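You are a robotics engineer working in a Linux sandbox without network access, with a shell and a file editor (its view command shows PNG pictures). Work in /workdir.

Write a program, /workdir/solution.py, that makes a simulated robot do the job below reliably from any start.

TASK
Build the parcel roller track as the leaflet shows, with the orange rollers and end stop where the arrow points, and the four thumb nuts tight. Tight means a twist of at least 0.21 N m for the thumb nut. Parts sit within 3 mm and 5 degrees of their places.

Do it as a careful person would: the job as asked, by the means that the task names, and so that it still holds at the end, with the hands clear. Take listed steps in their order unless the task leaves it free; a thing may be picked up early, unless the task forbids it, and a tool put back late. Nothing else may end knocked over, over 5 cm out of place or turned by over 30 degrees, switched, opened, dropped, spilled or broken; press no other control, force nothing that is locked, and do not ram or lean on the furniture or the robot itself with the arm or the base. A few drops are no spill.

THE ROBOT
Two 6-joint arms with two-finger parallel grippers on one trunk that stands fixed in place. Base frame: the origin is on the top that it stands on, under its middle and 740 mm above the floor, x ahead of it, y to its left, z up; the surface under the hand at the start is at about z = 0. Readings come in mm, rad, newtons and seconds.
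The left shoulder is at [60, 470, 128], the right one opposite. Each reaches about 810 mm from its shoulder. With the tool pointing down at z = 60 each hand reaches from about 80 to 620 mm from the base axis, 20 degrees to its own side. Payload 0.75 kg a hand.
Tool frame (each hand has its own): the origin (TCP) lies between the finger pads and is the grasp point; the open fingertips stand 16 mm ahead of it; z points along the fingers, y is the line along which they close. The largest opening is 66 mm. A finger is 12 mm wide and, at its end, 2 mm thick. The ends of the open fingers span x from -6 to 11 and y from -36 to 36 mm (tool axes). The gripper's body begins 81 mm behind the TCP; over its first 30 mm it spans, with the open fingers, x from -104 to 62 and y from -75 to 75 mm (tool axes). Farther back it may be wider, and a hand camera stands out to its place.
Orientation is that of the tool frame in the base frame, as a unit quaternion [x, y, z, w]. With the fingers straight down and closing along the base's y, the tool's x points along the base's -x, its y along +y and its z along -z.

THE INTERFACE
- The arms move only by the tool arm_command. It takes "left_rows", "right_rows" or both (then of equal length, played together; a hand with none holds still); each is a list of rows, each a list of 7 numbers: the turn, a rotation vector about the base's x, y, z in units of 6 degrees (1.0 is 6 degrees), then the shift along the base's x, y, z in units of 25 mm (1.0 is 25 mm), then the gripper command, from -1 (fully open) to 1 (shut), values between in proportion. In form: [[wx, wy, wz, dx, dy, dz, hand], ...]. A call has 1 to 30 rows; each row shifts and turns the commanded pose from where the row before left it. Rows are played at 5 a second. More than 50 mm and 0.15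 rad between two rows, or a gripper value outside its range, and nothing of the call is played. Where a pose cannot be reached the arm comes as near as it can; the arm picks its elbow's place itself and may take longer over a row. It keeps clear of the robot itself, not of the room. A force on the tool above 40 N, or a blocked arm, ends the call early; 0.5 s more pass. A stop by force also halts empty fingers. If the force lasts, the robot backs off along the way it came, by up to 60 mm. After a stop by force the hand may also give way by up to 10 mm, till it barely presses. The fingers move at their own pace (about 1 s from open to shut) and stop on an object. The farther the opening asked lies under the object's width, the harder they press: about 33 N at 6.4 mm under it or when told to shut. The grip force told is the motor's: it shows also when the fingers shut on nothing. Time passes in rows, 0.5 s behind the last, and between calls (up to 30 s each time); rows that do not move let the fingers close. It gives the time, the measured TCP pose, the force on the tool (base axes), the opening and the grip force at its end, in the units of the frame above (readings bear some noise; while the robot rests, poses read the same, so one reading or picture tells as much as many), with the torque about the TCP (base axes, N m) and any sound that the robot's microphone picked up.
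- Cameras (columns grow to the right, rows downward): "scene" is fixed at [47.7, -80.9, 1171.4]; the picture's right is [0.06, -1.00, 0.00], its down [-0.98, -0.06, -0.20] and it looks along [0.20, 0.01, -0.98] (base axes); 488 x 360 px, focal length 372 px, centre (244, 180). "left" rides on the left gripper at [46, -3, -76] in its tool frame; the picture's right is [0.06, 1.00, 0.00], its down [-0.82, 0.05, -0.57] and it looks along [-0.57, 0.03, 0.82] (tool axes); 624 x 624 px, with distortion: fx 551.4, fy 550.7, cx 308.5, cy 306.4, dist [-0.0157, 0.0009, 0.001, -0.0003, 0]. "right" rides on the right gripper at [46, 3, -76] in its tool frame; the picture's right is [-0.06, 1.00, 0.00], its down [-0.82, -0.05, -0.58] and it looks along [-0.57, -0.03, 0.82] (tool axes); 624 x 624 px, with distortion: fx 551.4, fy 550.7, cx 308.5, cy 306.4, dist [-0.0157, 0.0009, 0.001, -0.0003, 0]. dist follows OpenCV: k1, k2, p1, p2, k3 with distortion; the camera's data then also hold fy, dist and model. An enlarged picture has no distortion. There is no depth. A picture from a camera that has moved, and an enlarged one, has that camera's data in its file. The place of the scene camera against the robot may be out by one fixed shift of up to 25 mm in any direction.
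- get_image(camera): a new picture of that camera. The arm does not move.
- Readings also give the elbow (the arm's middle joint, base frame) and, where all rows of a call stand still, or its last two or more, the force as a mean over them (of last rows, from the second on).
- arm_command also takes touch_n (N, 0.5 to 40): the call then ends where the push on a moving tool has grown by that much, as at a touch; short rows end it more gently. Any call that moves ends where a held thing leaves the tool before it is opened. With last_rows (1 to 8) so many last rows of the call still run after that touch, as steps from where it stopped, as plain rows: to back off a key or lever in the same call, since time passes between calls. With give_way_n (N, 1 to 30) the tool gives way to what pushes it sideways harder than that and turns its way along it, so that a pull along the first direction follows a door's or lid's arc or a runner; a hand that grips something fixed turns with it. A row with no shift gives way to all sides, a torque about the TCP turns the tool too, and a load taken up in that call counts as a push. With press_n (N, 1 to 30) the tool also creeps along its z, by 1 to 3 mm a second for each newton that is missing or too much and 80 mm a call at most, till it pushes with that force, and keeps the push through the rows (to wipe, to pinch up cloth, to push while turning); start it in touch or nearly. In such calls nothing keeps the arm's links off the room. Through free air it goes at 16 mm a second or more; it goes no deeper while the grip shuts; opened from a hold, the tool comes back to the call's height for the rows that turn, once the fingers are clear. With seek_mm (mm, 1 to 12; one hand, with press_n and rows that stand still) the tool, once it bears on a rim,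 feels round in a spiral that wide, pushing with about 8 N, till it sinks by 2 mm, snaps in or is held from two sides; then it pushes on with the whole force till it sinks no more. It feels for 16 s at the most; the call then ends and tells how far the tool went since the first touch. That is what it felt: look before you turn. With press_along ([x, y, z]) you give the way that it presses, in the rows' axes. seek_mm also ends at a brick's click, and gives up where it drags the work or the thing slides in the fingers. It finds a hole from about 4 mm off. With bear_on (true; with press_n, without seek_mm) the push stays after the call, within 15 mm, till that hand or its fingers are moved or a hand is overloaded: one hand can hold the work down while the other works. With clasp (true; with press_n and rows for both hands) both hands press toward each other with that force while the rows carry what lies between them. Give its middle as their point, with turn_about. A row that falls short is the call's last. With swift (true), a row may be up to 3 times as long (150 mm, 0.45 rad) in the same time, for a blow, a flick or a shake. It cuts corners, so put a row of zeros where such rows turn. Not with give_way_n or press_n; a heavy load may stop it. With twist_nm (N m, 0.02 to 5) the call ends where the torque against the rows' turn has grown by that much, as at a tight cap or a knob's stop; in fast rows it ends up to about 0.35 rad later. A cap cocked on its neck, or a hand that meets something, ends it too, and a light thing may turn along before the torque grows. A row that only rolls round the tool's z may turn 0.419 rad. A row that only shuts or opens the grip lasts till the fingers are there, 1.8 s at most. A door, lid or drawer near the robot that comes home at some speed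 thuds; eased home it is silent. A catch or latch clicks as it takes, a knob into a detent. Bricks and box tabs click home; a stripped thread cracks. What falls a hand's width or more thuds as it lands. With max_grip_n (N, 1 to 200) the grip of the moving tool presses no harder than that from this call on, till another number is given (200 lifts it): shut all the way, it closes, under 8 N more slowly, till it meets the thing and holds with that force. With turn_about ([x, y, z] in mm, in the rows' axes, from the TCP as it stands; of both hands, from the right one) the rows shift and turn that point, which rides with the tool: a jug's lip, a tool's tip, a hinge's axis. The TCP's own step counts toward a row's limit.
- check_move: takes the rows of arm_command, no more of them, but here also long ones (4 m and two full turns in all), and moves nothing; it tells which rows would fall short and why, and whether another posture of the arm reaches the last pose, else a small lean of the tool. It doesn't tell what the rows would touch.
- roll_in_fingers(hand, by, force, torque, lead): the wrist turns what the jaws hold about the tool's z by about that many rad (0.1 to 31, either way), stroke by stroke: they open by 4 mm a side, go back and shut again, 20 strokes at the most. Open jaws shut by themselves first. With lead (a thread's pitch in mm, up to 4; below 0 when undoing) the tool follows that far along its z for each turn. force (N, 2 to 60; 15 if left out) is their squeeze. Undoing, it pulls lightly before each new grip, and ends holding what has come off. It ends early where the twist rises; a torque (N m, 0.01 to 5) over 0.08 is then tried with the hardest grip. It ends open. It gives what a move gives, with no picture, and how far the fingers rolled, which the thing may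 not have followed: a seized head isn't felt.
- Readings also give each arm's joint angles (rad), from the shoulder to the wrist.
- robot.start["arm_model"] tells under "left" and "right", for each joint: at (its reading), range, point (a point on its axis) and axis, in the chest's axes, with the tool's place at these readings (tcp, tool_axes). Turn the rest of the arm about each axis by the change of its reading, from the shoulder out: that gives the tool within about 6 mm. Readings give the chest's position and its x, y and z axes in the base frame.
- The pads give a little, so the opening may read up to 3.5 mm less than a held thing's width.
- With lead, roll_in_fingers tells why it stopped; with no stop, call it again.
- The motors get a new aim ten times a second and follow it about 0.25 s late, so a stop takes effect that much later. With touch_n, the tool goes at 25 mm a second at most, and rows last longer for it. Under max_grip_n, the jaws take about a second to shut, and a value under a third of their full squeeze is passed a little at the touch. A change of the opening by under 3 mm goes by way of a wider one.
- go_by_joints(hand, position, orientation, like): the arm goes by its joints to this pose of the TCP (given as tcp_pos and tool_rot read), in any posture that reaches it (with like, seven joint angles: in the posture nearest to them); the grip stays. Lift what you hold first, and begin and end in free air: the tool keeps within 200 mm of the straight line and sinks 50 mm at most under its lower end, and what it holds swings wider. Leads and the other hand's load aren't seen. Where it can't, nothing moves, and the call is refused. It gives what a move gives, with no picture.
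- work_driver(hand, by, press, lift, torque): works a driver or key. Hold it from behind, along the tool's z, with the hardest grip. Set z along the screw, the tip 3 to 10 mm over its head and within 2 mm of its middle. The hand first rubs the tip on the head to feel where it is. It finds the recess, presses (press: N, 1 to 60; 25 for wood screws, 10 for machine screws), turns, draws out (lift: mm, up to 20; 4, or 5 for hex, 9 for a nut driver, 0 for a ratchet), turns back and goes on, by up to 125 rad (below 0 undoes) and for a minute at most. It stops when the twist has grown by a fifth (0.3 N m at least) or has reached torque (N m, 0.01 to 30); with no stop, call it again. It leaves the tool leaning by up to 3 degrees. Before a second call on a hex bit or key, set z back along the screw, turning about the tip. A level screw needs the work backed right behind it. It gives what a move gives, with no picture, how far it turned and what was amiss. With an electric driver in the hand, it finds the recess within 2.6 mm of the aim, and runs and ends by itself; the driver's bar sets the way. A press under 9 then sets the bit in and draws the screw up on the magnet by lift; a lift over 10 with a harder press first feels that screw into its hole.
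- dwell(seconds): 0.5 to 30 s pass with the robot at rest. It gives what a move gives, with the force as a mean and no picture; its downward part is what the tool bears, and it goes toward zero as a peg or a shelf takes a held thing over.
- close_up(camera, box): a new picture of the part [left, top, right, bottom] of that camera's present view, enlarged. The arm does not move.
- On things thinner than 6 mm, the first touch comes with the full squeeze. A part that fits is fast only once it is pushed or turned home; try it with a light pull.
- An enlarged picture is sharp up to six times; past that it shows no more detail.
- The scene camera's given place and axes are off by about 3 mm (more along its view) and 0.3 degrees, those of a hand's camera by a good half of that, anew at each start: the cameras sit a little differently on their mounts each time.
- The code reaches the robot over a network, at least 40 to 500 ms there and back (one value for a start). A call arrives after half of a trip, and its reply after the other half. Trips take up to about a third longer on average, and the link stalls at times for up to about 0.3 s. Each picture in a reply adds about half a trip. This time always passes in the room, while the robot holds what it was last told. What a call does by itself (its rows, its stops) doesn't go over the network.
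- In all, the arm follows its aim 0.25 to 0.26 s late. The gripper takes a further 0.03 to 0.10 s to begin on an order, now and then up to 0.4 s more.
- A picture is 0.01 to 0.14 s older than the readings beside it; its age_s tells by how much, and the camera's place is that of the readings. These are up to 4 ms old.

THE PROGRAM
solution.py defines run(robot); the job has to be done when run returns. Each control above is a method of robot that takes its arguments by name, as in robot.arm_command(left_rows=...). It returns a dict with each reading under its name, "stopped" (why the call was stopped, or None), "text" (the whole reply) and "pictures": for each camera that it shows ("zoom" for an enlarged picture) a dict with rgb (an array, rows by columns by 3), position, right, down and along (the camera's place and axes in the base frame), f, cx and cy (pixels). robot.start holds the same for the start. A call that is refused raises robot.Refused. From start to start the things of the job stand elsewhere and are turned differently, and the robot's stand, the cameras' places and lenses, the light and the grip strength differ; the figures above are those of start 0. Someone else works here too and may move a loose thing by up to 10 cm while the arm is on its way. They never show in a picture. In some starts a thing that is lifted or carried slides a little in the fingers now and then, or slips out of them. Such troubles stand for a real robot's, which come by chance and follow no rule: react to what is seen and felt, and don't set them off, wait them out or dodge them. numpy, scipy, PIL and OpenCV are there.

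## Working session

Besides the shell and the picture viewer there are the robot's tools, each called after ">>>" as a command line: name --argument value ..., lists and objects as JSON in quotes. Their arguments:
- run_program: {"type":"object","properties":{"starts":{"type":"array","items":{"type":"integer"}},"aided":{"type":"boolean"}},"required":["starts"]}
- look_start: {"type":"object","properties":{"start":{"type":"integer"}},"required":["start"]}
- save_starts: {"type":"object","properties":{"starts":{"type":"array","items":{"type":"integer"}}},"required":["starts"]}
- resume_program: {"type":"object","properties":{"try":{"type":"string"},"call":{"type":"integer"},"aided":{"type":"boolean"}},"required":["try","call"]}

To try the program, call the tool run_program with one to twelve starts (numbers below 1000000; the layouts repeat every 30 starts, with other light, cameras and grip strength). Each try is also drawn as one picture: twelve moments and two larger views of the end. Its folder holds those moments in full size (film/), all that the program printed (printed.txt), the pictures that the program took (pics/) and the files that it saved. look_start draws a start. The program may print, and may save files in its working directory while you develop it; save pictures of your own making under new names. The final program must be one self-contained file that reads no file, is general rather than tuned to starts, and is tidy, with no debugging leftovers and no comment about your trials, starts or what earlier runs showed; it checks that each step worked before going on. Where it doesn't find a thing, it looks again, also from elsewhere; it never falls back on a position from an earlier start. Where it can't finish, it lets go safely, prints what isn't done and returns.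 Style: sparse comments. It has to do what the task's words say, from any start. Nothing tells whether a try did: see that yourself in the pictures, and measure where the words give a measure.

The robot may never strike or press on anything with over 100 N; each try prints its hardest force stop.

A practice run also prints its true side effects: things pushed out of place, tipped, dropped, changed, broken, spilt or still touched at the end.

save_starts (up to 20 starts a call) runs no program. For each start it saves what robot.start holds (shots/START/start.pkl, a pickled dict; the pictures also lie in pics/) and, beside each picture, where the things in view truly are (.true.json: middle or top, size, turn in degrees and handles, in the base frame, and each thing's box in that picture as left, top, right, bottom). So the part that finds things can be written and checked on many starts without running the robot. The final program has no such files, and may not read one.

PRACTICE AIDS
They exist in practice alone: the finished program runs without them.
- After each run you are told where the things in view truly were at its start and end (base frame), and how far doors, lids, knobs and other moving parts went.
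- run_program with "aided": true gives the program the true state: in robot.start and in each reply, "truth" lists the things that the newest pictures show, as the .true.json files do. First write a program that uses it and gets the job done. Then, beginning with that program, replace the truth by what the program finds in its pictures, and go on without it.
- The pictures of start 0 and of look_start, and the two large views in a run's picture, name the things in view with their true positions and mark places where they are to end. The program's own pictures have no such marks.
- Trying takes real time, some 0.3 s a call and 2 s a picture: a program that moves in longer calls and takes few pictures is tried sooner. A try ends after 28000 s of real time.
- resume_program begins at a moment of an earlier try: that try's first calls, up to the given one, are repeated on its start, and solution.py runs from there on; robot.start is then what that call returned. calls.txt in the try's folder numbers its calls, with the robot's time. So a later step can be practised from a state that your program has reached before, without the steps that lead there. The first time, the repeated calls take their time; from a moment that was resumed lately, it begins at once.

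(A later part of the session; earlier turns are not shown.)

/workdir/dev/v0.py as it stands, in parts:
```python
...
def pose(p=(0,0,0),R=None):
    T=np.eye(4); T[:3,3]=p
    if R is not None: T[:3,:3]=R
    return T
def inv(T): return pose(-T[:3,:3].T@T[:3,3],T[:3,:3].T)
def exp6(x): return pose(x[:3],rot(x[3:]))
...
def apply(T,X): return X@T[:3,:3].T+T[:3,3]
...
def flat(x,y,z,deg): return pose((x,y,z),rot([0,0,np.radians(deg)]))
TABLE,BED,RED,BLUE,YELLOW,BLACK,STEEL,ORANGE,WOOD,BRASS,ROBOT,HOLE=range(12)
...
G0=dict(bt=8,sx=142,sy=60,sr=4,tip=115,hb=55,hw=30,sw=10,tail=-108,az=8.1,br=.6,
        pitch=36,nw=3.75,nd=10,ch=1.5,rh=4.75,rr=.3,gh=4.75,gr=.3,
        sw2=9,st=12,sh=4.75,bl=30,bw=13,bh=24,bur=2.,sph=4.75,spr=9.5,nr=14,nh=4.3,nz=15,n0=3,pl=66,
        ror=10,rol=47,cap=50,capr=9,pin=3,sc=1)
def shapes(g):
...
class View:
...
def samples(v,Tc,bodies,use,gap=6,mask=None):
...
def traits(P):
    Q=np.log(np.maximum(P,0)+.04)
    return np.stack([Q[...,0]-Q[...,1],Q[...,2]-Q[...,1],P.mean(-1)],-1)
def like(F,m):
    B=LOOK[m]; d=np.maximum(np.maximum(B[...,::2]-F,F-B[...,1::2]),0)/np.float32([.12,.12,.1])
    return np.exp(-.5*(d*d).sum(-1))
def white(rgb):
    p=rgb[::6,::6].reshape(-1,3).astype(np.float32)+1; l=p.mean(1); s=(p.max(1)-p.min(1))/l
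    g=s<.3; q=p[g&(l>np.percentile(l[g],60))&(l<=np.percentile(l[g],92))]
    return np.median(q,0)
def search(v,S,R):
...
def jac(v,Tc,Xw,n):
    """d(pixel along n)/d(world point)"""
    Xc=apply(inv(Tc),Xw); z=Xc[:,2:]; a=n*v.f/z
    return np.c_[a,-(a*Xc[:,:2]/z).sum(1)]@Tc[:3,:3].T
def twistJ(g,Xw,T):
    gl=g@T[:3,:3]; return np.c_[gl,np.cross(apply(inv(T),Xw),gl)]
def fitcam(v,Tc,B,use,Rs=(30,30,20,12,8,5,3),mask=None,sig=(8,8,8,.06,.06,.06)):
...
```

```bash
cd /workdir; df -h . | tail -1; cat > dev/e1.py <<'E'
import os; os.environ['OPENBLAS_NUM_THREADS']='1'
import sys; sys.path.insert(0,'dev')
from v0 import *; from mont import mont
import pickle
cv2.setNumThreads(1)
g=dict(G0,bt=10,sx=142,sy=60,tip=113.1,hb=52.7,hw=29.7,tail=-108.3,az=10.35,br=.9,nw=3.5,nd=10.3,rr=.55,gr=.5,bur=3,sph=4.65,nr=13.75,n0=4.7,rol=46.2,cap=49.1,pin=3,sc=1.9)
SH=shapes(g)
NM={'track bed':'bed','notched rail':'rail','guide bar':'bar','spacer':'spacer','end stop':'stop','steel roller':'steel','brake roller':'orange','thumb nut':'nut'}
def bodies(tr):
    B=[]
    for t in tr:
        n=NM[t['name']]; c=t['centre']; ro=n in('steel','orange')
        B.append((SH[n],flat(c[0],c[1],23.6 if ro else 0,t['yaw']+(90 if ro or n=='stop' else 0))))
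    return B
def fmask(rgb):
    m=np.zeros((624,624),np.uint8)
    cv2.fillPoly(m,[np.array([(0,175),(150,150),(160,250),(35,570),(0,570)]),np.array([(470,150),(624,175),(624,624),(575,624),(455,250)])],1)
    return m
def coarse(v,Tc,B,mask,rng=80):
    v.white=white(v.rgb); im=cv2.resize(v.img,(156,156),interpolation=cv2.INTER_AREA)/v.white; F=traits(im)
    M=np.stack([like(F,m) for m in range(12)]); M=np.pad(M,((0,0),(30,30),(30,30)),constant_values=.3)
    best=[]
    for roll in np.radians([-5,-2.5,0,2.5,5]):
        T=Tc@exp6(np.r_[0,0,0,0,0,roll]); S=samples(v,T,B,range(len(B)),gap=10,mask=mask); k=(S['mi']!=S['mo'])&(S['mi']!=HOLE)&(S['mi']!=STEEL)
        a=np.round((S['u'][k]-5*S['n'][k])/4).astype(int)+30; b=np.round((S['u'][k]+5*S['n'][k])/4).astype(int)+30
        sc=0
        for (x,y),(x2,y2),mi,mo in zip(a,b,S['mi'][k],S['mo'][k]):
            sc=sc+M[mi,y-20:y+21,x-20:x+21]*(1-M[mi,y2-20:y2+21,x2-20:x2+21])
        j=np.unravel_index(np.argmax(sc),sc.shape); d=(np.array(j[::-1])-20)*4/v.f
        best.append((sc[j]/k.sum(),T@exp6(np.r_[0,0,0,d[1],-d[0],0])))
    return max(best,key=lambda b:b[0])[1]
if __name__=='__main__':
  for run in sys.argv[1:]:
    D=pickle.load(open(run+'/log.pkl','rb')); L=D['log'][1:]; B=bodies(D['start']['truth']); mask=fmask(0)
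    V=[View(l['pic']) for l in L]; Ts=[]
    for v in V:
        T,S,d,ok=fitcam(v,coarse(v,v.T,B,mask),B,range(len(B)),mask=mask,Rs=(25,18,12,8,5,3)); Ts.append(T); v.q=(ok&(abs(d)<1.2)).mean()
    for it,R in enumerate((4,3,2)):
        n=6*len(V)+6*len(B); H=np.zeros((n,n)); b=np.zeros(n); Q=[]
        for k,v in enumerate(V):
            S=samples(v,Ts[k],B,range(len(B)),mask=mask); d,ok,q=search(v,S,R); J=np.zeros((len(d),n))
            for i in set(S['body']):
                m=S['body']==i; Xw=apply(B[i][1],S['X'][m]); gr=jac(v,Ts[k],Xw,S['n'][m])
                J[m,6*k:6*k+6]=-twistJ(gr,Xw,Ts[k]); c=6*len(V)+6*i; J[m,c:c+6]=twistJ(gr,Xw,B[i][1])*(v.q>.45)
            w=ok*q/(1+(d/(R*.25))**2)**2; H+=(J.T*w)@J; b+=(J.T*w)@d; Q.append((ok&(abs(d)<.6)).mean())
        W=np.r_[np.tile([.01,.01,.01,100,100,100],len(V)),np.concatenate([[.3,.3,1e6 if T[2,3]<5 else 1,1e10,1e10,1e3] for _,T in B])]
        x=np.linalg.solve(H+np.diag(W),b)
        Ts=[T@exp6(x[6*k:6*k+6]) for k,T in enumerate(Ts)]; B=[(s,T@exp6(x[6*len(V)+6*i:][:6])) for i,(s,T) in enumerate(B)]
    out=[]
    for k,(l,v,T) in enumerate(zip(L,V,Ts)):
        h=l['cam']; tool=pose(l['read'][h+'_tcp_pos'],Ro.from_quat(l['read'][h+'_tool_rot']).as_matrix()); tt=T@inv(v.T)@tool
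        out.append(dict(h=h,tool=tool,cam=v.T,true=T,q=l['read'][h+'_joint angles'],Q=Q[k],H=H[6*k:6*k+6,6*k:6*k+6],cmd=l['cmd'][h]))
        print(run[-7:],h,k,'%.2f'%Q[k],np.round(tt[:3,3]-tool[:3,3],1),np.round(np.degrees(Ro.from_matrix(tt[:3,:3]@tool[:3,:3].T).as_rotvec()),2),np.round(np.delete(l['read'][h+'_joint angles'],2),2))
    pickle.dump((out,D['start']['arm_model'],[T for _,T in B]),open('dev/'+run.split('/')[-1]+'.pkl','wb'))
E
time (python3 dev/e1.py runs/008_start0 runs/008_start3 > /tmp/a.txt & python3 dev/e1.py runs/008_start8 runs/008_start19 > /tmp/b.txt; wait); awk 'NR%3==1' /tmp/a.txt /tmp/b.txt; awk '$4<0.6' /tmp/a.txt /tmp/b.txt | wc -l
```

```text
/dev/vda        252G  2.1G   80G   3% /
_start0 left 0 0.70 [-2.1 -0.9  4.4] [-1.99  1.63  0.63] [ 0.66 -0.29  2.14  0.23  1.33  0.51]
_start0 left 3 0.53 [-4.4  0.1  2. ] [-1.23  1.73  0.74] [ 1.   -0.15  2.06  0.02  1.24  0.65]
_start0 left 6 0.60 [-3.1 -0.5  3. ] [-1.65  1.52  0.55] [ 0.79 -0.1   1.91  0.15  1.46  0.37]
_start0 left 9 0.84 [-2.6  1.5  1.3] [-1.17  1.9   0.19] [ 1.06  0.3   1.27 -0.13  1.58 -0.22]
_start0 left 12 0.77 [-2.1  0.2  1.9] [-1.61  1.38  0.34] [ 0.75  0.1   1.56 -0.07  1.53 -0.89]
_start0 left 15 0.78 [-2.6 -0.1  1.4] [-1.58  1.32  0.25] [ 0.73 -0.21  1.82 -0.11  1.43 -1.05]
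_start0 left 18 0.78 [ 2.2 -0.3  3. ] [-1.98 -0.27  0.91] [-0.03  0.09  1.82  0.41  1.47 -1.66]
_start0 left 21 0.75 [-3.2 -0.3  6.3] [-1.34  2.42  0.34] [ 1.11 -0.    1.62  0.24  1.74  1.28]
_start0 right 24 0.35 [-4.4  4.8 -5.2] [-2.64 -3.67  2.71] [ 0.99 -0.07  1.95 -0.02  1.18  0.46]
_start0 right 27 0.78 [ 2.8  1.3 -4.1] [-2.66 -1.34  2.74] [ 0.6   0.    1.58 -0.02  1.8  -0.29]
_start0 right 30 0.66 [ 3.6  2.3 -4.3] [-2.2  -2.64  3.38] [ 1.   -0.05  1.79  0.01  1.36 -0.04]
_start0 right 33 0.76 [ 3.9  3.1 -5.7] [-2.   -2.33  2.61] [ 1.01 -0.18  1.71  0.07  1.89 -0.  ]
_start0 right 36 0.70 [-1.3  2.5 -5.6] [-2.76 -1.59  2.68] [ 0.53  0.16  1.38  0.13  1.7  -1.33]
_start0 right 39 0.78 [ 1.5  2.6 -3.3] [-2.58 -1.72  2.25] [ 0.78 -0.14  1.57 -0.12  1.98 -0.83]
_start0 right 42 0.85 [ 4.8  3.8 -6. ] [-1.57 -2.74  2.32] [ 1.21  0.2   1.23 -0.    1.93  1.06]
_start3 left 1 0.87 [ 1.7 -4.8 -3.8] [ 0.23 -3.1   0.67] [ 1.35  0.48  0.88 -0.05  1.93  1.1 ]
_start3 left 4 0.64 [ 4.9 -2.8 -3.3] [ 1.13 -2.68 -0.34] [ 1.04 -0.3   2.01  0.09  1.36  0.68]
_start3 left 7 0.74 [ 2.2 -5.6 -1. ] [ 0.84 -2.46 -0.76] [ 1.06 -0.42  2.26 -0.07  0.93  0.05]
_start3 left 10 0.66 [-0.5 -1.5 -4.2] [ 2.49 -1.45 -0.47] [ 0.42 -0.09  1.92  0.3   1.21 -1.28]
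_start3 left 13 0.63 [ 1.4 -2.4 -3.1] [ 2.15 -2.23 -0.44] [ 0.65  0.07  1.72  0.06  1.39 -0.74]
_start3 left 16 0.68 [ 1.8 -3.6 -3.7] [ 1.69 -2.32 -0.6 ] [ 0.87  0.28  1.49  0.08  1.35 -0.9 ]
_start3 left 19 0.82 [ 2.6 -1.2 -5.3] [ 2.33 -2.47 -0.46] [ 0.75 -0.01  1.79  0.2   1.7   0.02]
_start3 right 22 0.84 [-7.2  4.4  3.6] [ 3.18  0.92 -1.53] [ 0.85 -0.73  2.33  0.12  1.36  0.16]
_start3 right 25 0.85 [-8.9  3.2  1.9] [ 2.64  1.5  -0.85] [ 1.13 -0.06  1.44  0.09  1.94  0.54]
_start3 right 28 0.86 [-7.8  1.8 -1.2] [ 2.69  1.33 -0.65] [ 1.13  0.12  1.32 -0.14  2.04  0.07]
_start3 right 31 0.72 [-5.6  0.6  2.2] [ 2.99  1.32 -1.84] [ 1.02 -0.02  1.9  -0.19  1.02 -0.37]
_start3 right 34 0.75 [-6.9  2.8  2.4] [ 3.    1.14 -1.84] [ 0.98 -0.45  2.23 -0.01  1.18 -0.32]
_start3 right 37 0.59 [-0.7  1.5  4.6] [ 3.23 -0.4  -2.54] [ 0.56  0.14  1.71  0.23  1.29 -1.55]
_start3 right 40 0.77 [-3.6  3.6  4.7] [ 3.28  0.23 -2.14] [ 0.64 -0.69  2.42  0.23  1.22 -0.89]
_start3 right 43 0.82 [-9.1  3.4  1.1] [ 2.43  2.16 -1.12] [ 1.29  0.03  1.57 -0.14  1.48  2.1 ]
_start8 left 2 0.73 [-7.3 -8.  -1.4] [-2.29  0.38  0.72] [1.33 0.13 1.43 0.06 1.54 1.28]
_start8 left 5 0.78 [-4.  -7.7 -2.5] [-2.37 -0.69  0.97] [ 0.79 -0.2   1.67  0.23  1.81 -0.13]
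_start8 left 8 0.74 [-3.6 -7.6 -2.5] [-2.07 -1.29  0.19] [ 0.63 -0.47  1.98 -0.2   1.67 -0.75]
_start8 left 11 0.71 [-0.9 -6.1 -3.2] [-1.81 -1.46  1.52] [ 0.44  0.01  1.88  0.33  1.39 -1.26]
_start8 left 14 0.76 [-2.2 -5.1 -3.4] [-1.7  -1.75  0.23] [ 0.33 -0.12  1.53 -0.14  1.81 -1.61]
_start8 left 17 0.73 [-4.5 -8.3 -2. ] [-2.35 -0.88  0.31] [ 0.76 -0.48  2.02 -0.15  1.58 -1.27]
_start8 left 20 0.60 [-5.  -8.4 -1.1] [-2.33 -0.4   0.52] [ 0.95 -0.66  2.24 -0.05  1.48  0.84]
_start8 right 23 0.73 [-0.7  1.9  0.9] [-0.28 -1.28  0.6 ] [ 0.81 -0.12  1.93  0.3   1.54  0.34]
_start8 right 26 0.87 [-2.3  4.1  0.8] [ 0.52 -1.35  0.15] [1.22 0.23 1.11 0.11 1.99 0.32]
_start8 right 29 0.85 [-2.   3.7  0.8] [ 0.39 -1.51  0.58] [1.13 0.41 1.23 0.04 1.61 0.21]
_start8 right 32 0.68 [-1.7  2.7  0.8] [ 0.25 -1.62  0.62] [ 1.02  0.18  1.39 -0.05  1.63 -0.3 ]
_start8 right 35 0.73 [-0.9  0.5  0.3] [-0.28 -1.53  0.67] [ 0.75 -0.13  2.07  0.32  1.13 -1.05]
_start8 right 38 0.77 [-0.8  1.   1.8] [-0.4  -1.54  0.8 ] [ 0.69 -0.25  2.13  0.1   1.14 -0.98]
_start8 right 41 0.70 [-1.9  2.3  1.2] [ 0.25 -1.49  0.8 ] [ 1.01 -0.11  2.01  0.16  1.03 -0.05]
start19 left 0 0.69 [-3.3  7.7  2.9] [ 0.26  3.8  -1.51] [ 1.11 -0.04  1.96  0.1   1.2   1.14]
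start19 left 3 0.93 [-1.3  7.7  6.8] [-0.39  5.19 -1.74] [1.11 0.42 1.3  0.1  1.88 1.04]
start19 left 6 0.65 [-4.9  2.3  1.9] [-2.11  4.73 -1.12] [ 0.54 -0.19  1.93 -0.22  1.66 -0.42]
start19 left 9 0.65 [-4.2  2.7  3.3] [-2.03  3.78 -2.76] [ 0.59 -0.64  2.17  0.08  1.61 -0.79]
start19 left 12 0.66 [-2.3  7.6  0.9] [-1.58  4.35 -2.68] [ 0.66  0.08  1.37 -0.07  1.73 -1.05]
start19 left 15 0.62 [-5.4 10.2  1.8] [-0.89  3.56 -0.52] [ 0.84 -0.37  2.19 -0.29  1.35 -1.36]
start19 left 18 0.67 [-1.7  5.5  0.8] [-2.02  3.95 -2.39] [ 0.52 -0.26  1.81 -0.02  1.54 -1.64]
start19 left 21 0.78 [-2.6  1.8  4.3] [-2.06  3.32 -2.15] [ 0.63 -0.1   1.9   0.18  1.38  1.43]
start19 right 24 0.84 [-3.4  1.5  3.6] [ 1.25  1.4  -1.72] [1.11 0.71 0.87 0.29 1.6  0.65]
start19 right 27 0.81 [-3.   1.1  1.3] [ 1.71  1.48 -2.05] [ 1.   -0.21  2.1   0.05  1.07  0.18]
start19 right 30 0.66 [-2.6 -2.1  1.4] [ 1.38  1.39 -1.43] [ 1.34  0.51  0.87 -0.12  1.97  0.08]
start19 right 33 0.78 [-1.   0.4  0.7] [ 1.48  0.86 -2.09] [ 0.66 -0.26  2.14  0.15  1.12 -0.95]
start19 right 36 0.76 [-1.1  0.7  0.7] [ 1.45  0.9  -2.1 ] [ 0.64 -0.23  2.14  0.22  1.07 -0.93]
start19 right 39 0.48 [-0.4 -0.5  1.2] [ 1.32  0.83 -1.7 ] [ 1.07  0.4   1.34 -0.12  1.47 -1.21]
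start19 right 42 0.54 [-2.1  1.  -0.2] [ 2.01  1.33 -2.02] [0.92 0.22 1.63 0.11 1.23 0.21]
17
real	2m22.033s
user	4m32.563s
sys	0m3.656s
```

```bash
cd /workdir; ls; ls dev; wc -l dev/*.py; cat dev/v0.py
```

```text
dev
pics
runs
shots
solution.py
start0
view
008_start0.pkl
008_start19.pkl
008_start3.pkl
008_start8.pkl
__pycache__
e1.py
ex.py
g0.py
g1.py
g2.pkl
g2.py
g3.pkl
g3.py
g4.py
mont.py
v0.py
   54 dev/e1.py
   32 dev/ex.py
   17 dev/g0.py
   12 dev/g1.py
   16 dev/g2.py
   43 dev/g3.py
   12 dev/g4.py
   13 dev/mont.py
  214 dev/v0.py
  413 total
import numpy as np, cv2
from scipy.spatial.transform import Rotation as Ro

def rot(v): return Ro.from_rotvec(v).as_matrix()
def pose(p=(0,0,0),R=None):
    T=np.eye(4); T[:3,3]=p
    if R is not None: T[:3,:3]=R
    return T
def inv(T): return pose(-T[:3,:3].T@T[:3,3],T[:3,:3].T)
def exp6(x): return pose(x[:3],rot(x[3:]))
def log6(T): return np.r_[T[:3,3],Ro.from_matrix(T[:3,:3]).as_rotvec()]
def apply(T,X): return X@T[:3,:3].T+T[:3,3]
def unit(v): return v/np.maximum(np.linalg.norm(v,axis=-1,keepdims=True),1e-12)
def flat(x,y,z,deg): return pose((x,y,z),rot([0,0,np.radians(deg)]))
TABLE,BED,RED,BLUE,YELLOW,BLACK,STEEL,ORANGE,WOOD,BRASS,ROBOT,HOLE=range(12)
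AXES={'z':np.eye(3),'y':np.array([[1,0,0],[0,0,1],[0,-1,0.]]),'x':np.array([[0,1,0],[0,0,1],[1,0,0.]])}
SOLID,ROD,DECAL=0,1,2
def circle(r,n=32,c=(0,0)):
    a=np.arange(n)*2*np.pi/n
    return np.c_[np.cos(a),np.sin(a)]*r+c
def rect(x0,x1,y0,y1): return np.array([[x0,y0],[x1,y0],[x1,y1],[x0,y1]],float)
class Shape:
    def __init__(s): s.rows=[]; s.solids=[]; s.count=0; s.names=[]
    def edge(s,a,b,n1,n2,mat,kind=SOLID,r=0.,n=None,name=''):
        a,b=np.array(a,float),np.array(b,float); L=np.linalg.norm(b-a)
        s.rows.append(np.r_[a,b,n1,n2,mat,kind,r]); s.names.append(name)
    def solid(s,poly,lo,hi,mat,axis='z'):
        M=AXES[axis]; d=unit(np.roll(poly,-1,0)-poly); n=np.c_[d[:,1],-d[:,0]]
        N=np.vstack([np.c_[n,np.zeros(len(n))],[[0,0,1],[0,0,-1]]])
        s.solids.append((N@M,np.r_[(n*poly).sum(1),hi,-lo],mat))
    def outline(s,poly,lo,hi,mat,axis='z',sides=True,ends=(1,1),r=0.,name=''):
        M=AXES[axis]; m=len(poly); d=unit(np.roll(poly,-1,0)-poly); n=np.c_[d[:,1],-d[:,0],np.zeros(m)]@M
        for i in range(m):
            a,b=poly[i],poly[(i+1)%m]
            for z,sg,on in((lo,-1,ends[0]),(hi,1,ends[1])):
                if on: s.edge(np.r_[a,z]@M,np.r_[b,z]@M,n[i],sg*M[2],mat,r=r,name=name+('%d'%i if sides else '')+'-+'[sg>0])
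            if sides and d[i-1,0]*d[i,1]-d[i-1,1]*d[i,0]>0:
                s.edge(np.r_[a,lo]@M,np.r_[a,hi]@M,n[i-1],n[i],mat,r=r,name=name+'v%d'%i)
    def box(s,poly,lo,hi,mat,r=0.,name='',**k):
        s.solid(poly,lo,hi,mat); s.outline(poly,lo,hi,mat,r=r,name=name,**k)
    def rod(s,rad,lo,hi,mat,c=(0,0),axis='z',ends=(1,1),r=0.,name=''):
        M=AXES[axis]; s.solid(circle(rad*1.02,12,c),lo,hi,mat,axis)
        s.outline(circle(rad,32,c),lo,hi,mat,axis,False,ends,r,name)
        for a,b in((lo,hi),(hi,lo)): s.edge(np.r_[c,a]@M,np.r_[c,b]@M,M[0],M[1],mat,ROD,rad,name=name+'rod')
    def decal(s,poly,z,mat,name='',each=False):
        for i,(a,b) in enumerate(zip(poly,np.roll(poly,-1,0))):
            d=unit(b-a); s.edge(np.r_[a,z],np.r_[b,z],[0,0,1],[d[1],-d[0],0],mat,DECAL,name=name+(str(i) if each else ''))
    def done(s):
        s.E=E=np.array(s.rows); L=np.linalg.norm(E[:,3:6]-E[:,:3],axis=1); n=np.maximum(1,np.round(L)).astype(int)
        s.eid=np.repeat(np.arange(len(E)),n); s.t=np.concatenate([(np.arange(k)+.5)/k for k in n]); s.step=(L/n)[s.eid]
        s.rank=(np.arange(len(s.t))*0.6180339887)%1
        return s
    def points(s,eid,t,eye):
        """edge points as seen from eye: position, tangent, outward direction, visible, crease"""
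        E=s.E[eid]; X=E[:,:3]+(E[:,3:6]-E[:,:3])*t[:,None]; d=unit(E[:,3:6]-E[:,:3])
        n1,n2,kind,r=E[:,6:9],E[:,9:12],E[:,13],E[:,14:15]
        v=unit(eye-X); f1,f2=(n1*v).sum(1),(n2*v).sum(1); o=unit(np.cross(d,v))
        so=kind==SOLID; de=kind==DECAL; crease=so&(f1>0)&(f2>0)
        ref=np.where(crease[:,None],n1-n2,np.where(de[:,None],n2,n1+n2))
        o=np.where(((o*ref).sum(1)<0)[:,None]&(kind!=ROD)[:,None],-o,o)
        vis=(kind==ROD)|(de&(f1>.15))|(so&((f1>0)|(f2>0)))
        centre=X-np.where(so[:,None],r*(n1+n2)/(1+(n1*n2).sum(1))[:,None],0)
        X=centre+r*np.where(crease[:,None],unit(n1+n2),o)
        return X,d,o,vis,crease,np.minimum(abs(f1),abs(f2))
G0=dict(bt=8,sx=142,sy=60,sr=4,tip=115,hb=55,hw=30,sw=10,tail=-108,az=8.1,br=.6,
        pitch=36,nw=3.75,nd=10,ch=1.5,rh=4.75,rr=.3,gh=4.75,gr=.3,
        sw2=9,st=12,sh=4.75,bl=30,bw=13,bh=24,bur=2.,sph=4.75,spr=9.5,nr=14,nh=4.3,nz=15,n0=3,pl=66,
        ror=10,rol=47,cap=50,capr=9,pin=3,sc=1)
def shapes(g):
    S={}
    s=Shape(); s.box(rect(-160,160,-75,75),0,g['bt'],BED,r=g['br'],name='plate')
    A=np.array([[g['tail'],-g['sw']],[g['hb'],-g['sw']],[g['hb'],-g['hw']],[g['tip'],0],[g['hb'],g['hw']],[g['hb'],g['sw']],[g['tail'],g['sw']]])
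    s.decal(A,g['az'],RED,'arrow',True)
    s.solid(A[[0,1,5,6]],0,g['az'],RED); s.solid(A[[2,3,4]],0,g['az'],RED)
    for a in(-1,1):
        for b in(-1,1): s.rod(g['sr'],g['bt'],78,STEEL,(a*g['sx'],b*g['sy']),ends=(0,1),r=g['sc']*1.7,name='stud')
    S['bed']=s.done()
    s=Shape(); P=[(-156,0),(156,0),(156,30)]; w,c,d=g['nw'],g['ch'],30-g['nd']; xs=g['pitch']*np.arange(3,-4,-1)
    for x in xs: P+=[(x+w+c,30),(x+w,30-c),(x+w,d),(x-w,d),(x-w,30-c),(x-w-c,30)]
    P+=[(-156,30)]
    s.outline(np.array(P,float),-9,9,BLUE,'y',r=g['rr'],name='r'); s.solid(rect(-156,156,0,d),-9,9,BLUE,'y')
    for a,b in zip(np.r_[xs+w,-156],np.r_[156,xs-w]):
        ca,cb=(c if a>-150 else .01),(c if b<150 else .01)
        s.solid(np.array([(a,d),(b,d),(b,30-cb),(b-cb,30),(a+ca,30),(a,30-ca)]),-9,9,BLUE,'y')
    for a in(-1,1): s.decal(circle(g['rh'],32,(a*g['sx'],0)),30,HOLE,'hole')
    S['rail']=s.done()
    s=Shape(); s.box(rect(-156,156,-8,8),0,16,YELLOW,r=g['gr'],name='bar')
    for a in(-1,1): s.decal(circle(g['gh'],32,(a*g['sx'],0)),16,HOLE,'hole')
    S['bar']=s.done()
    s=Shape(); s.box(rect(-74,74,-g['sw2'],g['sw2']),0,g['st'],RED,r=g['gr'],name='red')
    s.box(rect(-g['bl'],g['bl'],-g['bw'],g['bw']),0,g['bh'],BLACK,r=g['bur'],name='bump')
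    for a in(-1,1): s.decal(circle(g['sh'],32,(a*g['sy'],0)),g['st'],HOLE,'hole')
    S['stop']=s.done()
    s=Shape(); s.rod(g['spr'],0,12,BLACK,r=.4,name='sp'); s.decal(circle(g['sph']),12,HOLE,'hole'); S['spacer']=s.done()
    s=Shape(); s.rod(g['nr'],g['n0'],g['nz'],BRASS,r=.6,name='nut'); s.decal(circle(g['nh']),g['nz'],HOLE,'hole'); S['nut']=s.done()
    for k,m in(('steel',STEEL),('orange',ORANGE)):
        s=Shape(); s.rod(g['ror'],-g['rol'],g['rol'],m,axis='x',r=.5,name='body')
        s.rod(g['capr'],-g['cap'],g['cap'],BLACK,axis='x',r=.3,name='cap'); s.rod(g['pin'],-g['pl'],g['pl'],STEEL,axis='x',r=.4,name='pin'); S[k]=s.done()
    return S
class View:
    def __init__(s,p):
        s.rgb=p['rgb']; s.h,s.w=s.rgb.shape[:2]; s.f=np.array([p['f'],p.get('fy',p['f'])]); s.c=np.array([p['cx'],p['cy']])-.5
        s.k=np.array(p.get('dist',np.zeros(5)),float)
        U,_,V=np.linalg.svd(np.c_[p['right'],p['down'],p['along']]); s.T=pose(p['position'],U@V)
        s.img=s.rgb.astype(np.float32)
    def px(s,Xc):
        x=Xc[:,:2]/np.maximum(Xc[:,2:],1e-3); r2=np.minimum((x*x).sum(1,keepdims=True),4); k=s.k
        t=2*x*(x@k[[3,2]])[:,None]+r2*k[[3,2]]
        return (x*(1+r2*(k[0]+r2*k[1]))+t)*s.f+s.c
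    def rays(s,u):
        x=(u-s.c)/s.f
        for _ in range(3): x=x+(u-s.px(np.c_[x,np.ones(len(x))]))/s.f
        return np.c_[x,np.ones(len(x))]
def cast(o,D,bodies):
    dz=np.minimum(D[:,2],-1e-6); depth=-o[2]/dz; mat=np.zeros(len(D),int); who=np.full(len(D),-1)
    for i,(sh,T) in enumerate(bodies):
        ob=(o-T[:3,3])@T[:3,:3]; Db=D@T[:3,:3]
        for N,c,m in sh.solids:
            den=Db@N.T; den[abs(den)<1e-9]=1e-9; t=(c-N@ob)/den
            a=np.where(den<0,t,0).max(1); b=np.where(den>0,t,1e9).min(1)
            hit=(a<b)&(a<depth)&(a>0); depth[hit]=a[hit]; mat[hit]=m; who[hit]=i
    return depth,mat,who
def samples(v,Tc,bodies,use,gap=6,mask=None):
    out=[]; Ti=inv(Tc)
    for i in use:
        sh,T=bodies[i]; eye=apply(inv(T),Tc[:3,3])
        X,d,o,vis,cr,gz=sh.points(sh.eid,sh.t,eye); M=Ti@T; Xc=apply(M,X); u=v.px(Xc)
        tg=(v.px(apply(M,X+d*.1))-u)*10; L=np.linalg.norm(tg,axis=1)
        ok=vis&(Xc[:,2]>20)&(u[:,0]>4)&(u[:,1]>4)&(u[:,0]<v.w-5)&(u[:,1]<v.h-5)&(sh.rank<L*sh.step/gap)
        n=unit(np.c_[tg[:,1],-tg[:,0]]); n*=np.sign(((v.px(apply(M,X+o*.1))-u)*n).sum(1))[:,None]
        out.append(np.c_[np.full(len(X),i),sh.eid,sh.t,X,u,n,Xc[:,2],cr,sh.E[sh.eid,12:14],gz][ok])
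    A=np.vstack(out); S=dict(body=A[:,0].astype(int),eid=A[:,1].astype(int),t=A[:,2],X=A[:,3:6],u=A[:,6:8],n=A[:,8:10],z=A[:,10],crease=A[:,11]>0,mat=A[:,12].astype(int),kind=A[:,13].astype(int),gz=A[:,14])
    m=len(A); off=np.maximum(2.5,0.6*v.f[0]/S['z'])[:,None]
    D=v.rays(np.vstack([S['u']-off*S['n'],S['u']+off*S['n'],S['u']]))@Tc[:3,:3].T
    dep,mat,who=cast(Tc[:3,3],D,bodies)
    S['mi'],S['mo']=mat[:m].copy(),mat[m:2*m].copy()
    de=S['kind']==DECAL
    ok=(who[:m]==S['body'])&((S['mi']==S['mat'])|de)&(dep[2*m:]>S['z']-np.where(S['kind']==ROD,12,4))&((dep[m:2*m]>S['z']-3)|(who[m:2*m]==S['body']))
    ok&=np.where(S['crease'],S['mo']==S['mat'],(S['mo']!=S['mat']))
    S['mi']=S['mat']
    if mask is not None:
        ok&=mask[S['u'][:,1].astype(int),S['u'][:,0].astype(int)]==0
    return {k:a[ok] for k,a in S.items()}
def profiles(v,S,R):
    k=np.arange(-R,R+1,dtype=np.float32); n=S['n'].astype(np.float32); u=S['u'].astype(np.float32); P=0
    for a in(-1.2,0,1.2):
        P=P+cv2.remap(v.img,u[:,:1]+n[:,:1]*k+a*n[:,1:],u[:,1:]+n[:,1:]*k-a*n[:,:1],cv2.INTER_LINEAR,borderMode=cv2.BORDER_REPLICATE)
    return P/3
def search0(v,S,R):
    P=profiles(v,S,R+3); g=np.linalg.norm(P[:,2:]-P[:,:-2],axis=2)/2
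    k=np.arange(-R-2,R+3); sc=g*np.exp(-.5*(k/(R*.8))**2); sc[:,:2]=0; sc[:,-2:]=0
    j=sc.argmax(1); i=np.arange(len(j)); a,b,c=g[i,j-1],g[i,j],g[i,(j+1)%g.shape[1]]
    ok=(b>2.5)&(b>=a)&(b>=c)
    return k[j]+.5*(a-c)/np.minimum(a-2*b+c,-1e-6),ok,b
def draw(v,S,d=None,ok=None,sc=2):
    im=cv2.resize(v.rgb[:,:,::-1],None,fx=sc,fy=sc,interpolation=cv2.INTER_CUBIC)
    for i,u in enumerate(S['u']):
        col=(0,255,0) if ok is None or ok[i] else (0,0,255)
        cv2.circle(im,tuple(np.round(((u+.5)*sc-.5)*16).astype(int)),16,col,-1,cv2.LINE_AA,4)
    return im
# per material: ranges of log(r/g), log(b/g) and brightness, all relative to the table
LOOK=np.array([
 [-.12,.16,-.22,.12,.40,1.5],   # table
 [-.20,.08,-.08,.20,.22,.72],   # bed
 [.60,1.5,-.30,.20,.15,1.1],    # red
 [-.95,-.25,.35,1.0,.08,.95],   # blue
 [.03,.36,-1.5,-.55,.20,1.3],   # yellow
 [-.20,.20,-.20,.20,.0,.36],    # black
 [-.25,.30,-.45,.25,.22,2.2],   # steel
 [.50,1.1,-1.3,-.45,.20,1.2],   # orange
 [.12,.42,-.58,-.22,.18,1.1],   # wood
 [.15,.55,-1.5,-.55,.18,1.3],   # brass
 [-.20,.20,-.20,.20,.0,.45],    # robot
 [-2,2,-2,2,0,2]],np.float32)
def traits(P):
    Q=np.log(np.maximum(P,0)+.04)
    return np.stack([Q[...,0]-Q[...,1],Q[...,2]-Q[...,1],P.mean(-1)],-1)
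def like(F,m):
    B=LOOK[m]; d=np.maximum(np.maximum(B[...,::2]-F,F-B[...,1::2]),0)/np.float32([.12,.12,.1])
    return np.exp(-.5*(d*d).sum(-1))
def white(rgb):
    p=rgb[::6,::6].reshape(-1,3).astype(np.float32)+1; l=p.mean(1); s=(p.max(1)-p.min(1))/l
    g=s<.3; q=p[g&(l>np.percentile(l[g],60))&(l<=np.percentile(l[g],92))]
    return np.median(q,0)
def search(v,S,R):
    if not hasattr(v,'white'): v.white=white(v.rgb)
    P=profiles(v,S,R+3)/v.white; F=traits(P)
    G=(P[:,2:]-P[:,:-2])/2; g=np.linalg.norm(G,axis=2)[:,2:-2]
    Fi,Fo=F[:,:-6],F[:,6:]; mi,mo=S['mi'][:,None],S['mo'][:,None]
    li,lo=like(Fi,mi),like(Fo,mo); 
    other=(S['mi']!=S['mo'])[:,None]&(mi!=STEEL)&(mi!=HOLE)&(mo!=STEEL)
    lo=np.where(other,np.maximum(lo,.3)*(1.05-like(Fo,mi)*(1-lo)),np.maximum(lo,.3*(mi==STEEL)))
    k=np.arange(-R,R+1); gp=np.pad(np.linalg.norm(G,axis=2),((0,0),(0,0)))
    peak=(g>=gp[:,1:-3])&(g>=gp[:,3:-1])
    sc=peak*li*lo*g/(g+.04)*np.exp(-.5*(k/(R*.9))**2)*(g>.012)
    j=sc.argmax(1); i=np.arange(len(j)); a,b,c=gp[i,j+1],gp[i,j+2],gp[i,j+3]
    return k[j]+.5*(a-c)/np.minimum(a-2*b+c,-1e-6),sc[i,j]>.08,sc[i,j]
def jac(v,Tc,Xw,n):
    """d(pixel along n)/d(world point)"""
    Xc=apply(inv(Tc),Xw); z=Xc[:,2:]; a=n*v.f/z
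    return np.c_[a,-(a*Xc[:,:2]/z).sum(1)]@Tc[:3,:3].T
def twistJ(g,Xw,T):
    gl=g@T[:3,:3]; return np.c_[gl,np.cross(apply(inv(T),Xw),gl)]
def fitcam(v,Tc,B,use,Rs=(30,30,20,12,8,5,3),mask=None,sig=(8,8,8,.06,.06,.06)):
    T0=Tc.copy(); W=1/np.array(sig)**2
    for R in Rs:
        S=samples(v,Tc,B,use,mask=mask); d,ok,q=search(v,S,R)
        Xw=np.array([apply(B[b][1],x) for b,x in zip(S['body'],S['X'])]); J=-twistJ(jac(v,Tc,Xw,S['n']),Xw,Tc)
        x=np.zeros(6); x0=log6(inv(T0)@Tc)
        for c in (R*.6,R*.4,R*.25,R*.2,R*.15,R*.15):
            w=ok*q/(1+((d-J@x)/c)**2)**2*.3
            x=np.linalg.solve((J.T*w)@J+np.diag(W),(J.T*w)@d-W*x0)
        Tc=Tc@exp6(x)
    return Tc,S,d-J@x,ok
```

```bash
cd /workdir; cat dev/ex.py; cat dev/e1.py; cat solution.py; cat dev/mont.py
```

```text
import numpy as np, cv2, os, time, pickle
from scipy.spatial.transform import Rotation as Ro
DOWN=np.array([[-1,0,0],[0,1,0],[0,0,-1.]])
def Rz(a): return Ro.from_euler('z',a,degrees=True).as_matrix()
def Ry(a): return Ro.from_euler('y',a,degrees=True).as_matrix()
def Rx(a): return Ro.from_euler('x',a,degrees=True).as_matrix()
class X:
    def __init__(s,robot):
        s.r=robot; s.last=robot.start; s.log=[]; s.g={'left':-1,'right':-1}
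        s.cmd={h:s.pose(h) for h in ('left','right')}
    def pose(s,h): return np.array(s.last[h+'_tcp_pos']),Ro.from_quat(s.last[h+'_tool_rot']).as_matrix()
    def go(s,h,p,R=None,g=None,step=30,rstep=0.13,n=None,hold=0,**kw):
        p0,R0=s.cmd[h]; p=np.array(p,float)
        if R is None: R=R0
        if g is not None: s.g[h]=g
        w=Ro.from_matrix(R@R0.T).as_rotvec(); d=p-p0
        if n is None: n=max(1,int(np.ceil(max(np.linalg.norm(d)/step,np.linalg.norm(w)/rstep))))
        rows=[list(np.degrees(w)/6/n)+list(d/25/n)+[s.g[h]]]*n+[[0]*6+[s.g[h]]]*hold
        while rows:
            s.last=s.r.arm_command(**{h+'_rows':rows[:30]},**kw); rows=rows[30:]
            if s.last['stopped']: print('STOP',s.last['stopped']); break
        s.cmd[h]=(p,R) if not s.last['stopped'] else s.pose(h)
        return s.last
    def pic(s,cam,box=None,tag=''):
        r=s.r.get_image(camera=cam) if box is None else s.r.close_up(camera=cam,box=[int(b) for b in box])
        p=r['pictures'][cam if box is None else 'zoom']
        s.log.append(dict(tag=tag,cam=cam,box=box,pic=p,read={k:v for k,v in s.last.items() if k not in('pictures','text')},cmd=dict(s.cmd)))
        return p
    def save(s): pickle.dump(dict(log=s.log,start={k:v for k,v in s.r.start.items()}),open('log.pkl','wb'))
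def proj(p,X):
    d=np.array(X,float)-p['position']; z=d@p['along']
    return np.stack([p['cx']+p['f']*(d@p['right'])/z,p['cy']+p['f']*(d@p['down'])/z],-1)
import os; os.environ['OPENBLAS_NUM_THREADS']='1'
import sys; sys.path.insert(0,'dev')
from v0 import *; from mont import mont
import pickle
cv2.setNumThreads(1)
g=dict(G0,bt=10,sx=142,sy=60,tip=113.1,hb=52.7,hw=29.7,tail=-108.3,az=10.35,br=.9,nw=3.5,nd=10.3,rr=.55,gr=.5,bur=3,sph=4.65,nr=13.75,n0=4.7,rol=46.2,cap=49.1,pin=3,sc=1.9)
SH=shapes(g)
NM={'track bed':'bed','notched rail':'rail','guide bar':'bar','spacer':'spacer','end stop':'stop','steel roller':'steel','brake roller':'orange','thumb nut':'nut'}
def bodies(tr):
    B=[]
    for t in tr:
        n=NM[t['name']]; c=t['centre']; ro=n in('steel','orange')
        B.append((SH[n],flat(c[0],c[1],23.6 if ro else 0,t['yaw']+(90 if ro or n=='stop' else 0))))
    return B
def fmask(rgb):
    m=np.zeros((624,624),np.uint8)
    cv2.fillPoly(m,[np.array([(0,175),(150,150),(160,250),(35,570),(0,570)]),np.array([(470,150),(624,175),(624,624),(575,624),(455,250)])],1)
    return m
def coarse(v,Tc,B,mask,rng=80):
    v.white=white(v.rgb); im=cv2.resize(v.img,(156,156),interpolation=cv2.INTER_AREA)/v.white; F=traits(im)
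    M=np.stack([like(F,m) for m in range(12)]); M=np.pad(M,((0,0),(30,30),(30,30)),constant_values=.3)
    best=[]
    for roll in np.radians([-5,-2.5,0,2.5,5]):
        T=Tc@exp6(np.r_[0,0,0,0,0,roll]); S=samples(v,T,B,range(len(B)),gap=10,mask=mask); k=(S['mi']!=S['mo'])&(S['mi']!=HOLE)&(S['mi']!=STEEL)
        a=np.round((S['u'][k]-5*S['n'][k])/4).astype(int)+30; b=np.round((S['u'][k]+5*S['n'][k])/4).astype(int)+30
        sc=0
        for (x,y),(x2,y2),mi,mo in zip(a,b,S['mi'][k],S['mo'][k]):
            sc=sc+M[mi,y-20:y+21,x-20:x+21]*(1-M[mi,y2-20:y2+21,x2-20:x2+21])
        j=np.unravel_index(np.argmax(sc),sc.shape); d=(np.array(j[::-1])-20)*4/v.f
        best.append((sc[j]/k.sum(),T@exp6(np.r_[0,0,0,d[1],-d[0],0])))
    return max(best,key=lambda b:b[0])[1]
if __name__=='__main__':
  for run in sys.argv[1:]:
    D=pickle.load(open(run+'/log.pkl','rb')); L=D['log'][1:]; B=bodies(D['start']['truth']); mask=fmask(0)
    V=[View(l['pic']) for l in L]; Ts=[]
    for v in V:
        T,S,d,ok=fitcam(v,coarse(v,v.T,B,mask),B,range(len(B)),mask=mask,Rs=(25,18,12,8,5,3)); Ts.append(T); v.q=(ok&(abs(d)<1.2)).mean()
    for it,R in enumerate((4,3,2)):
        n=6*len(V)+6*len(B); H=np.zeros((n,n)); b=np.zeros(n); Q=[]
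        for k,v in enumerate(V):
            S=samples(v,Ts[k],B,range(len(B)),mask=mask); d,ok,q=search(v,S,R); J=np.zeros((len(d),n))
            for i in set(S['body']):
                m=S['body']==i; Xw=apply(B[i][1],S['X'][m]); gr=jac(v,Ts[k],Xw,S['n'][m])
                J[m,6*k:6*k+6]=-twistJ(gr,Xw,Ts[k]); c=6*len(V)+6*i; J[m,c:c+6]=twistJ(gr,Xw,B[i][1])*(v.q>.45)
            w=ok*q/(1+(d/(R*.25))**2)**2; H+=(J.T*w)@J; b+=(J.T*w)@d; Q.append((ok&(abs(d)<.6)).mean())
        W=np.r_[np.tile([.01,.01,.01,100,100,100],len(V)),np.concatenate([[.3,.3,1e6 if T[2,3]<5 else 1,1e10,1e10,1e3] for _,T in B])]
        x=np.linalg.solve(H+np.diag(W),b)
        Ts=[T@exp6(x[6*k:6*k+6]) for k,T in enumerate(Ts)]; B=[(s,T@exp6(x[6*len(V)+6*i:][:6])) for i,(s,T) in enumerate(B)]
    out=[]
    for k,(l,v,T) in enumerate(zip(L,V,Ts)):
        h=l['cam']; tool=pose(l['read'][h+'_tcp_pos'],Ro.from_quat(l['read'][h+'_tool_rot']).as_matrix()); tt=T@inv(v.T)@tool
        out.append(dict(h=h,tool=tool,cam=v.T,true=T,q=l['read'][h+'_joint angles'],Q=Q[k],H=H[6*k:6*k+6,6*k:6*k+6],cmd=l['cmd'][h]))
        print(run[-7:],h,k,'%.2f'%Q[k],np.round(tt[:3,3]-tool[:3,3],1),np.round(np.degrees(Ro.from_matrix(tt[:3,:3]@tool[:3,:3].T).as_rotvec()),2),np.round(np.delete(l['read'][h+'_joint angles'],2),2))
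    pickle.dump((out,D['start']['arm_model'],[T for _,T in B]),open('dev/'+run.split('/')[-1]+'.pkl','wb'))
import sys; sys.path.insert(0,'/workdir/dev')
from ex import *
def run(robot):
    x=X(robot); rng=np.random.default_rng(int(robot.start['left_tcp_pos'][0]*10))
    bed=[t for t in robot.start['truth'] if t['name']=='track bed'][0]['centre']
    x.go('right',[250,-450,300]); x.go('left',[250,450,300]); x.pic('scene')
    for h,s in(('left',1),('right',-1)):
        yaw=0
        for i in range(22):
            for t in range(100):
                yaw=-s*(10+i*7 if i<18 else 130-(i-17)*40)+rng.normal()*15; pitch=rng.uniform(-25,20); roll=rng.normal()*8
                T=np.array([rng.uniform(200,380),bed[1]+s*rng.uniform(-40,260),0]); R=Rz(yaw)@Ry(pitch)@Rx(roll)@DOWN
                c=T-R@np.array([-.57,0,.82])*rng.uniform(230,420); p=c-R@[46,0,-76]
                w=p-R[:,2]*200-[60,s*470,128]
                if 125<p[2]<330 and 140<p[0]<400 and 260<np.linalg.norm(w)<580 and s*p[1]<480: break
            x.go(h,p,R,hold=2); x.pic(h)
        x.go(h,[250,s*450,300],DOWN)
    x.save()
import sys,pickle,cv2,numpy as np
def mont(ims,cols,size=None):
    if size: ims=[cv2.resize(i,(size,int(size*i.shape[0]/i.shape[1])),interpolation=cv2.INTER_AREA) for i in ims]
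    H=max(i.shape[0] for i in ims); W=max(i.shape[1] for i in ims)
    rows=(len(ims)+cols-1)//cols; M=np.zeros((rows*H,cols*W,3),np.uint8)
    for k,i in enumerate(ims): M[k//cols*H:k//cols*H+i.shape[0],k%cols*W:k%cols*W+i.shape[1]]=i
    return M
if __name__=='__main__':
    L=pickle.load(open(sys.argv[1]+'/log.pkl','rb'))['log']
    idx=eval(sys.argv[2]); ims=[]
    for k in idx:
        im=L[k]['pic']['rgb'][:,:,::-1].copy(); cv2.putText(im,f"{k} {L[k]['tag']}",(5,20),0,0.6,(0,0,255),2); ims.append(im)
    cv2.imwrite('view/'+(sys.argv[5] if len(sys.argv)>5 else 'a')+'.png',mont(ims,int(sys.argv[3]),int(sys.argv[4]) if len(sys.argv)>4 and int(sys.argv[4]) else None))
```

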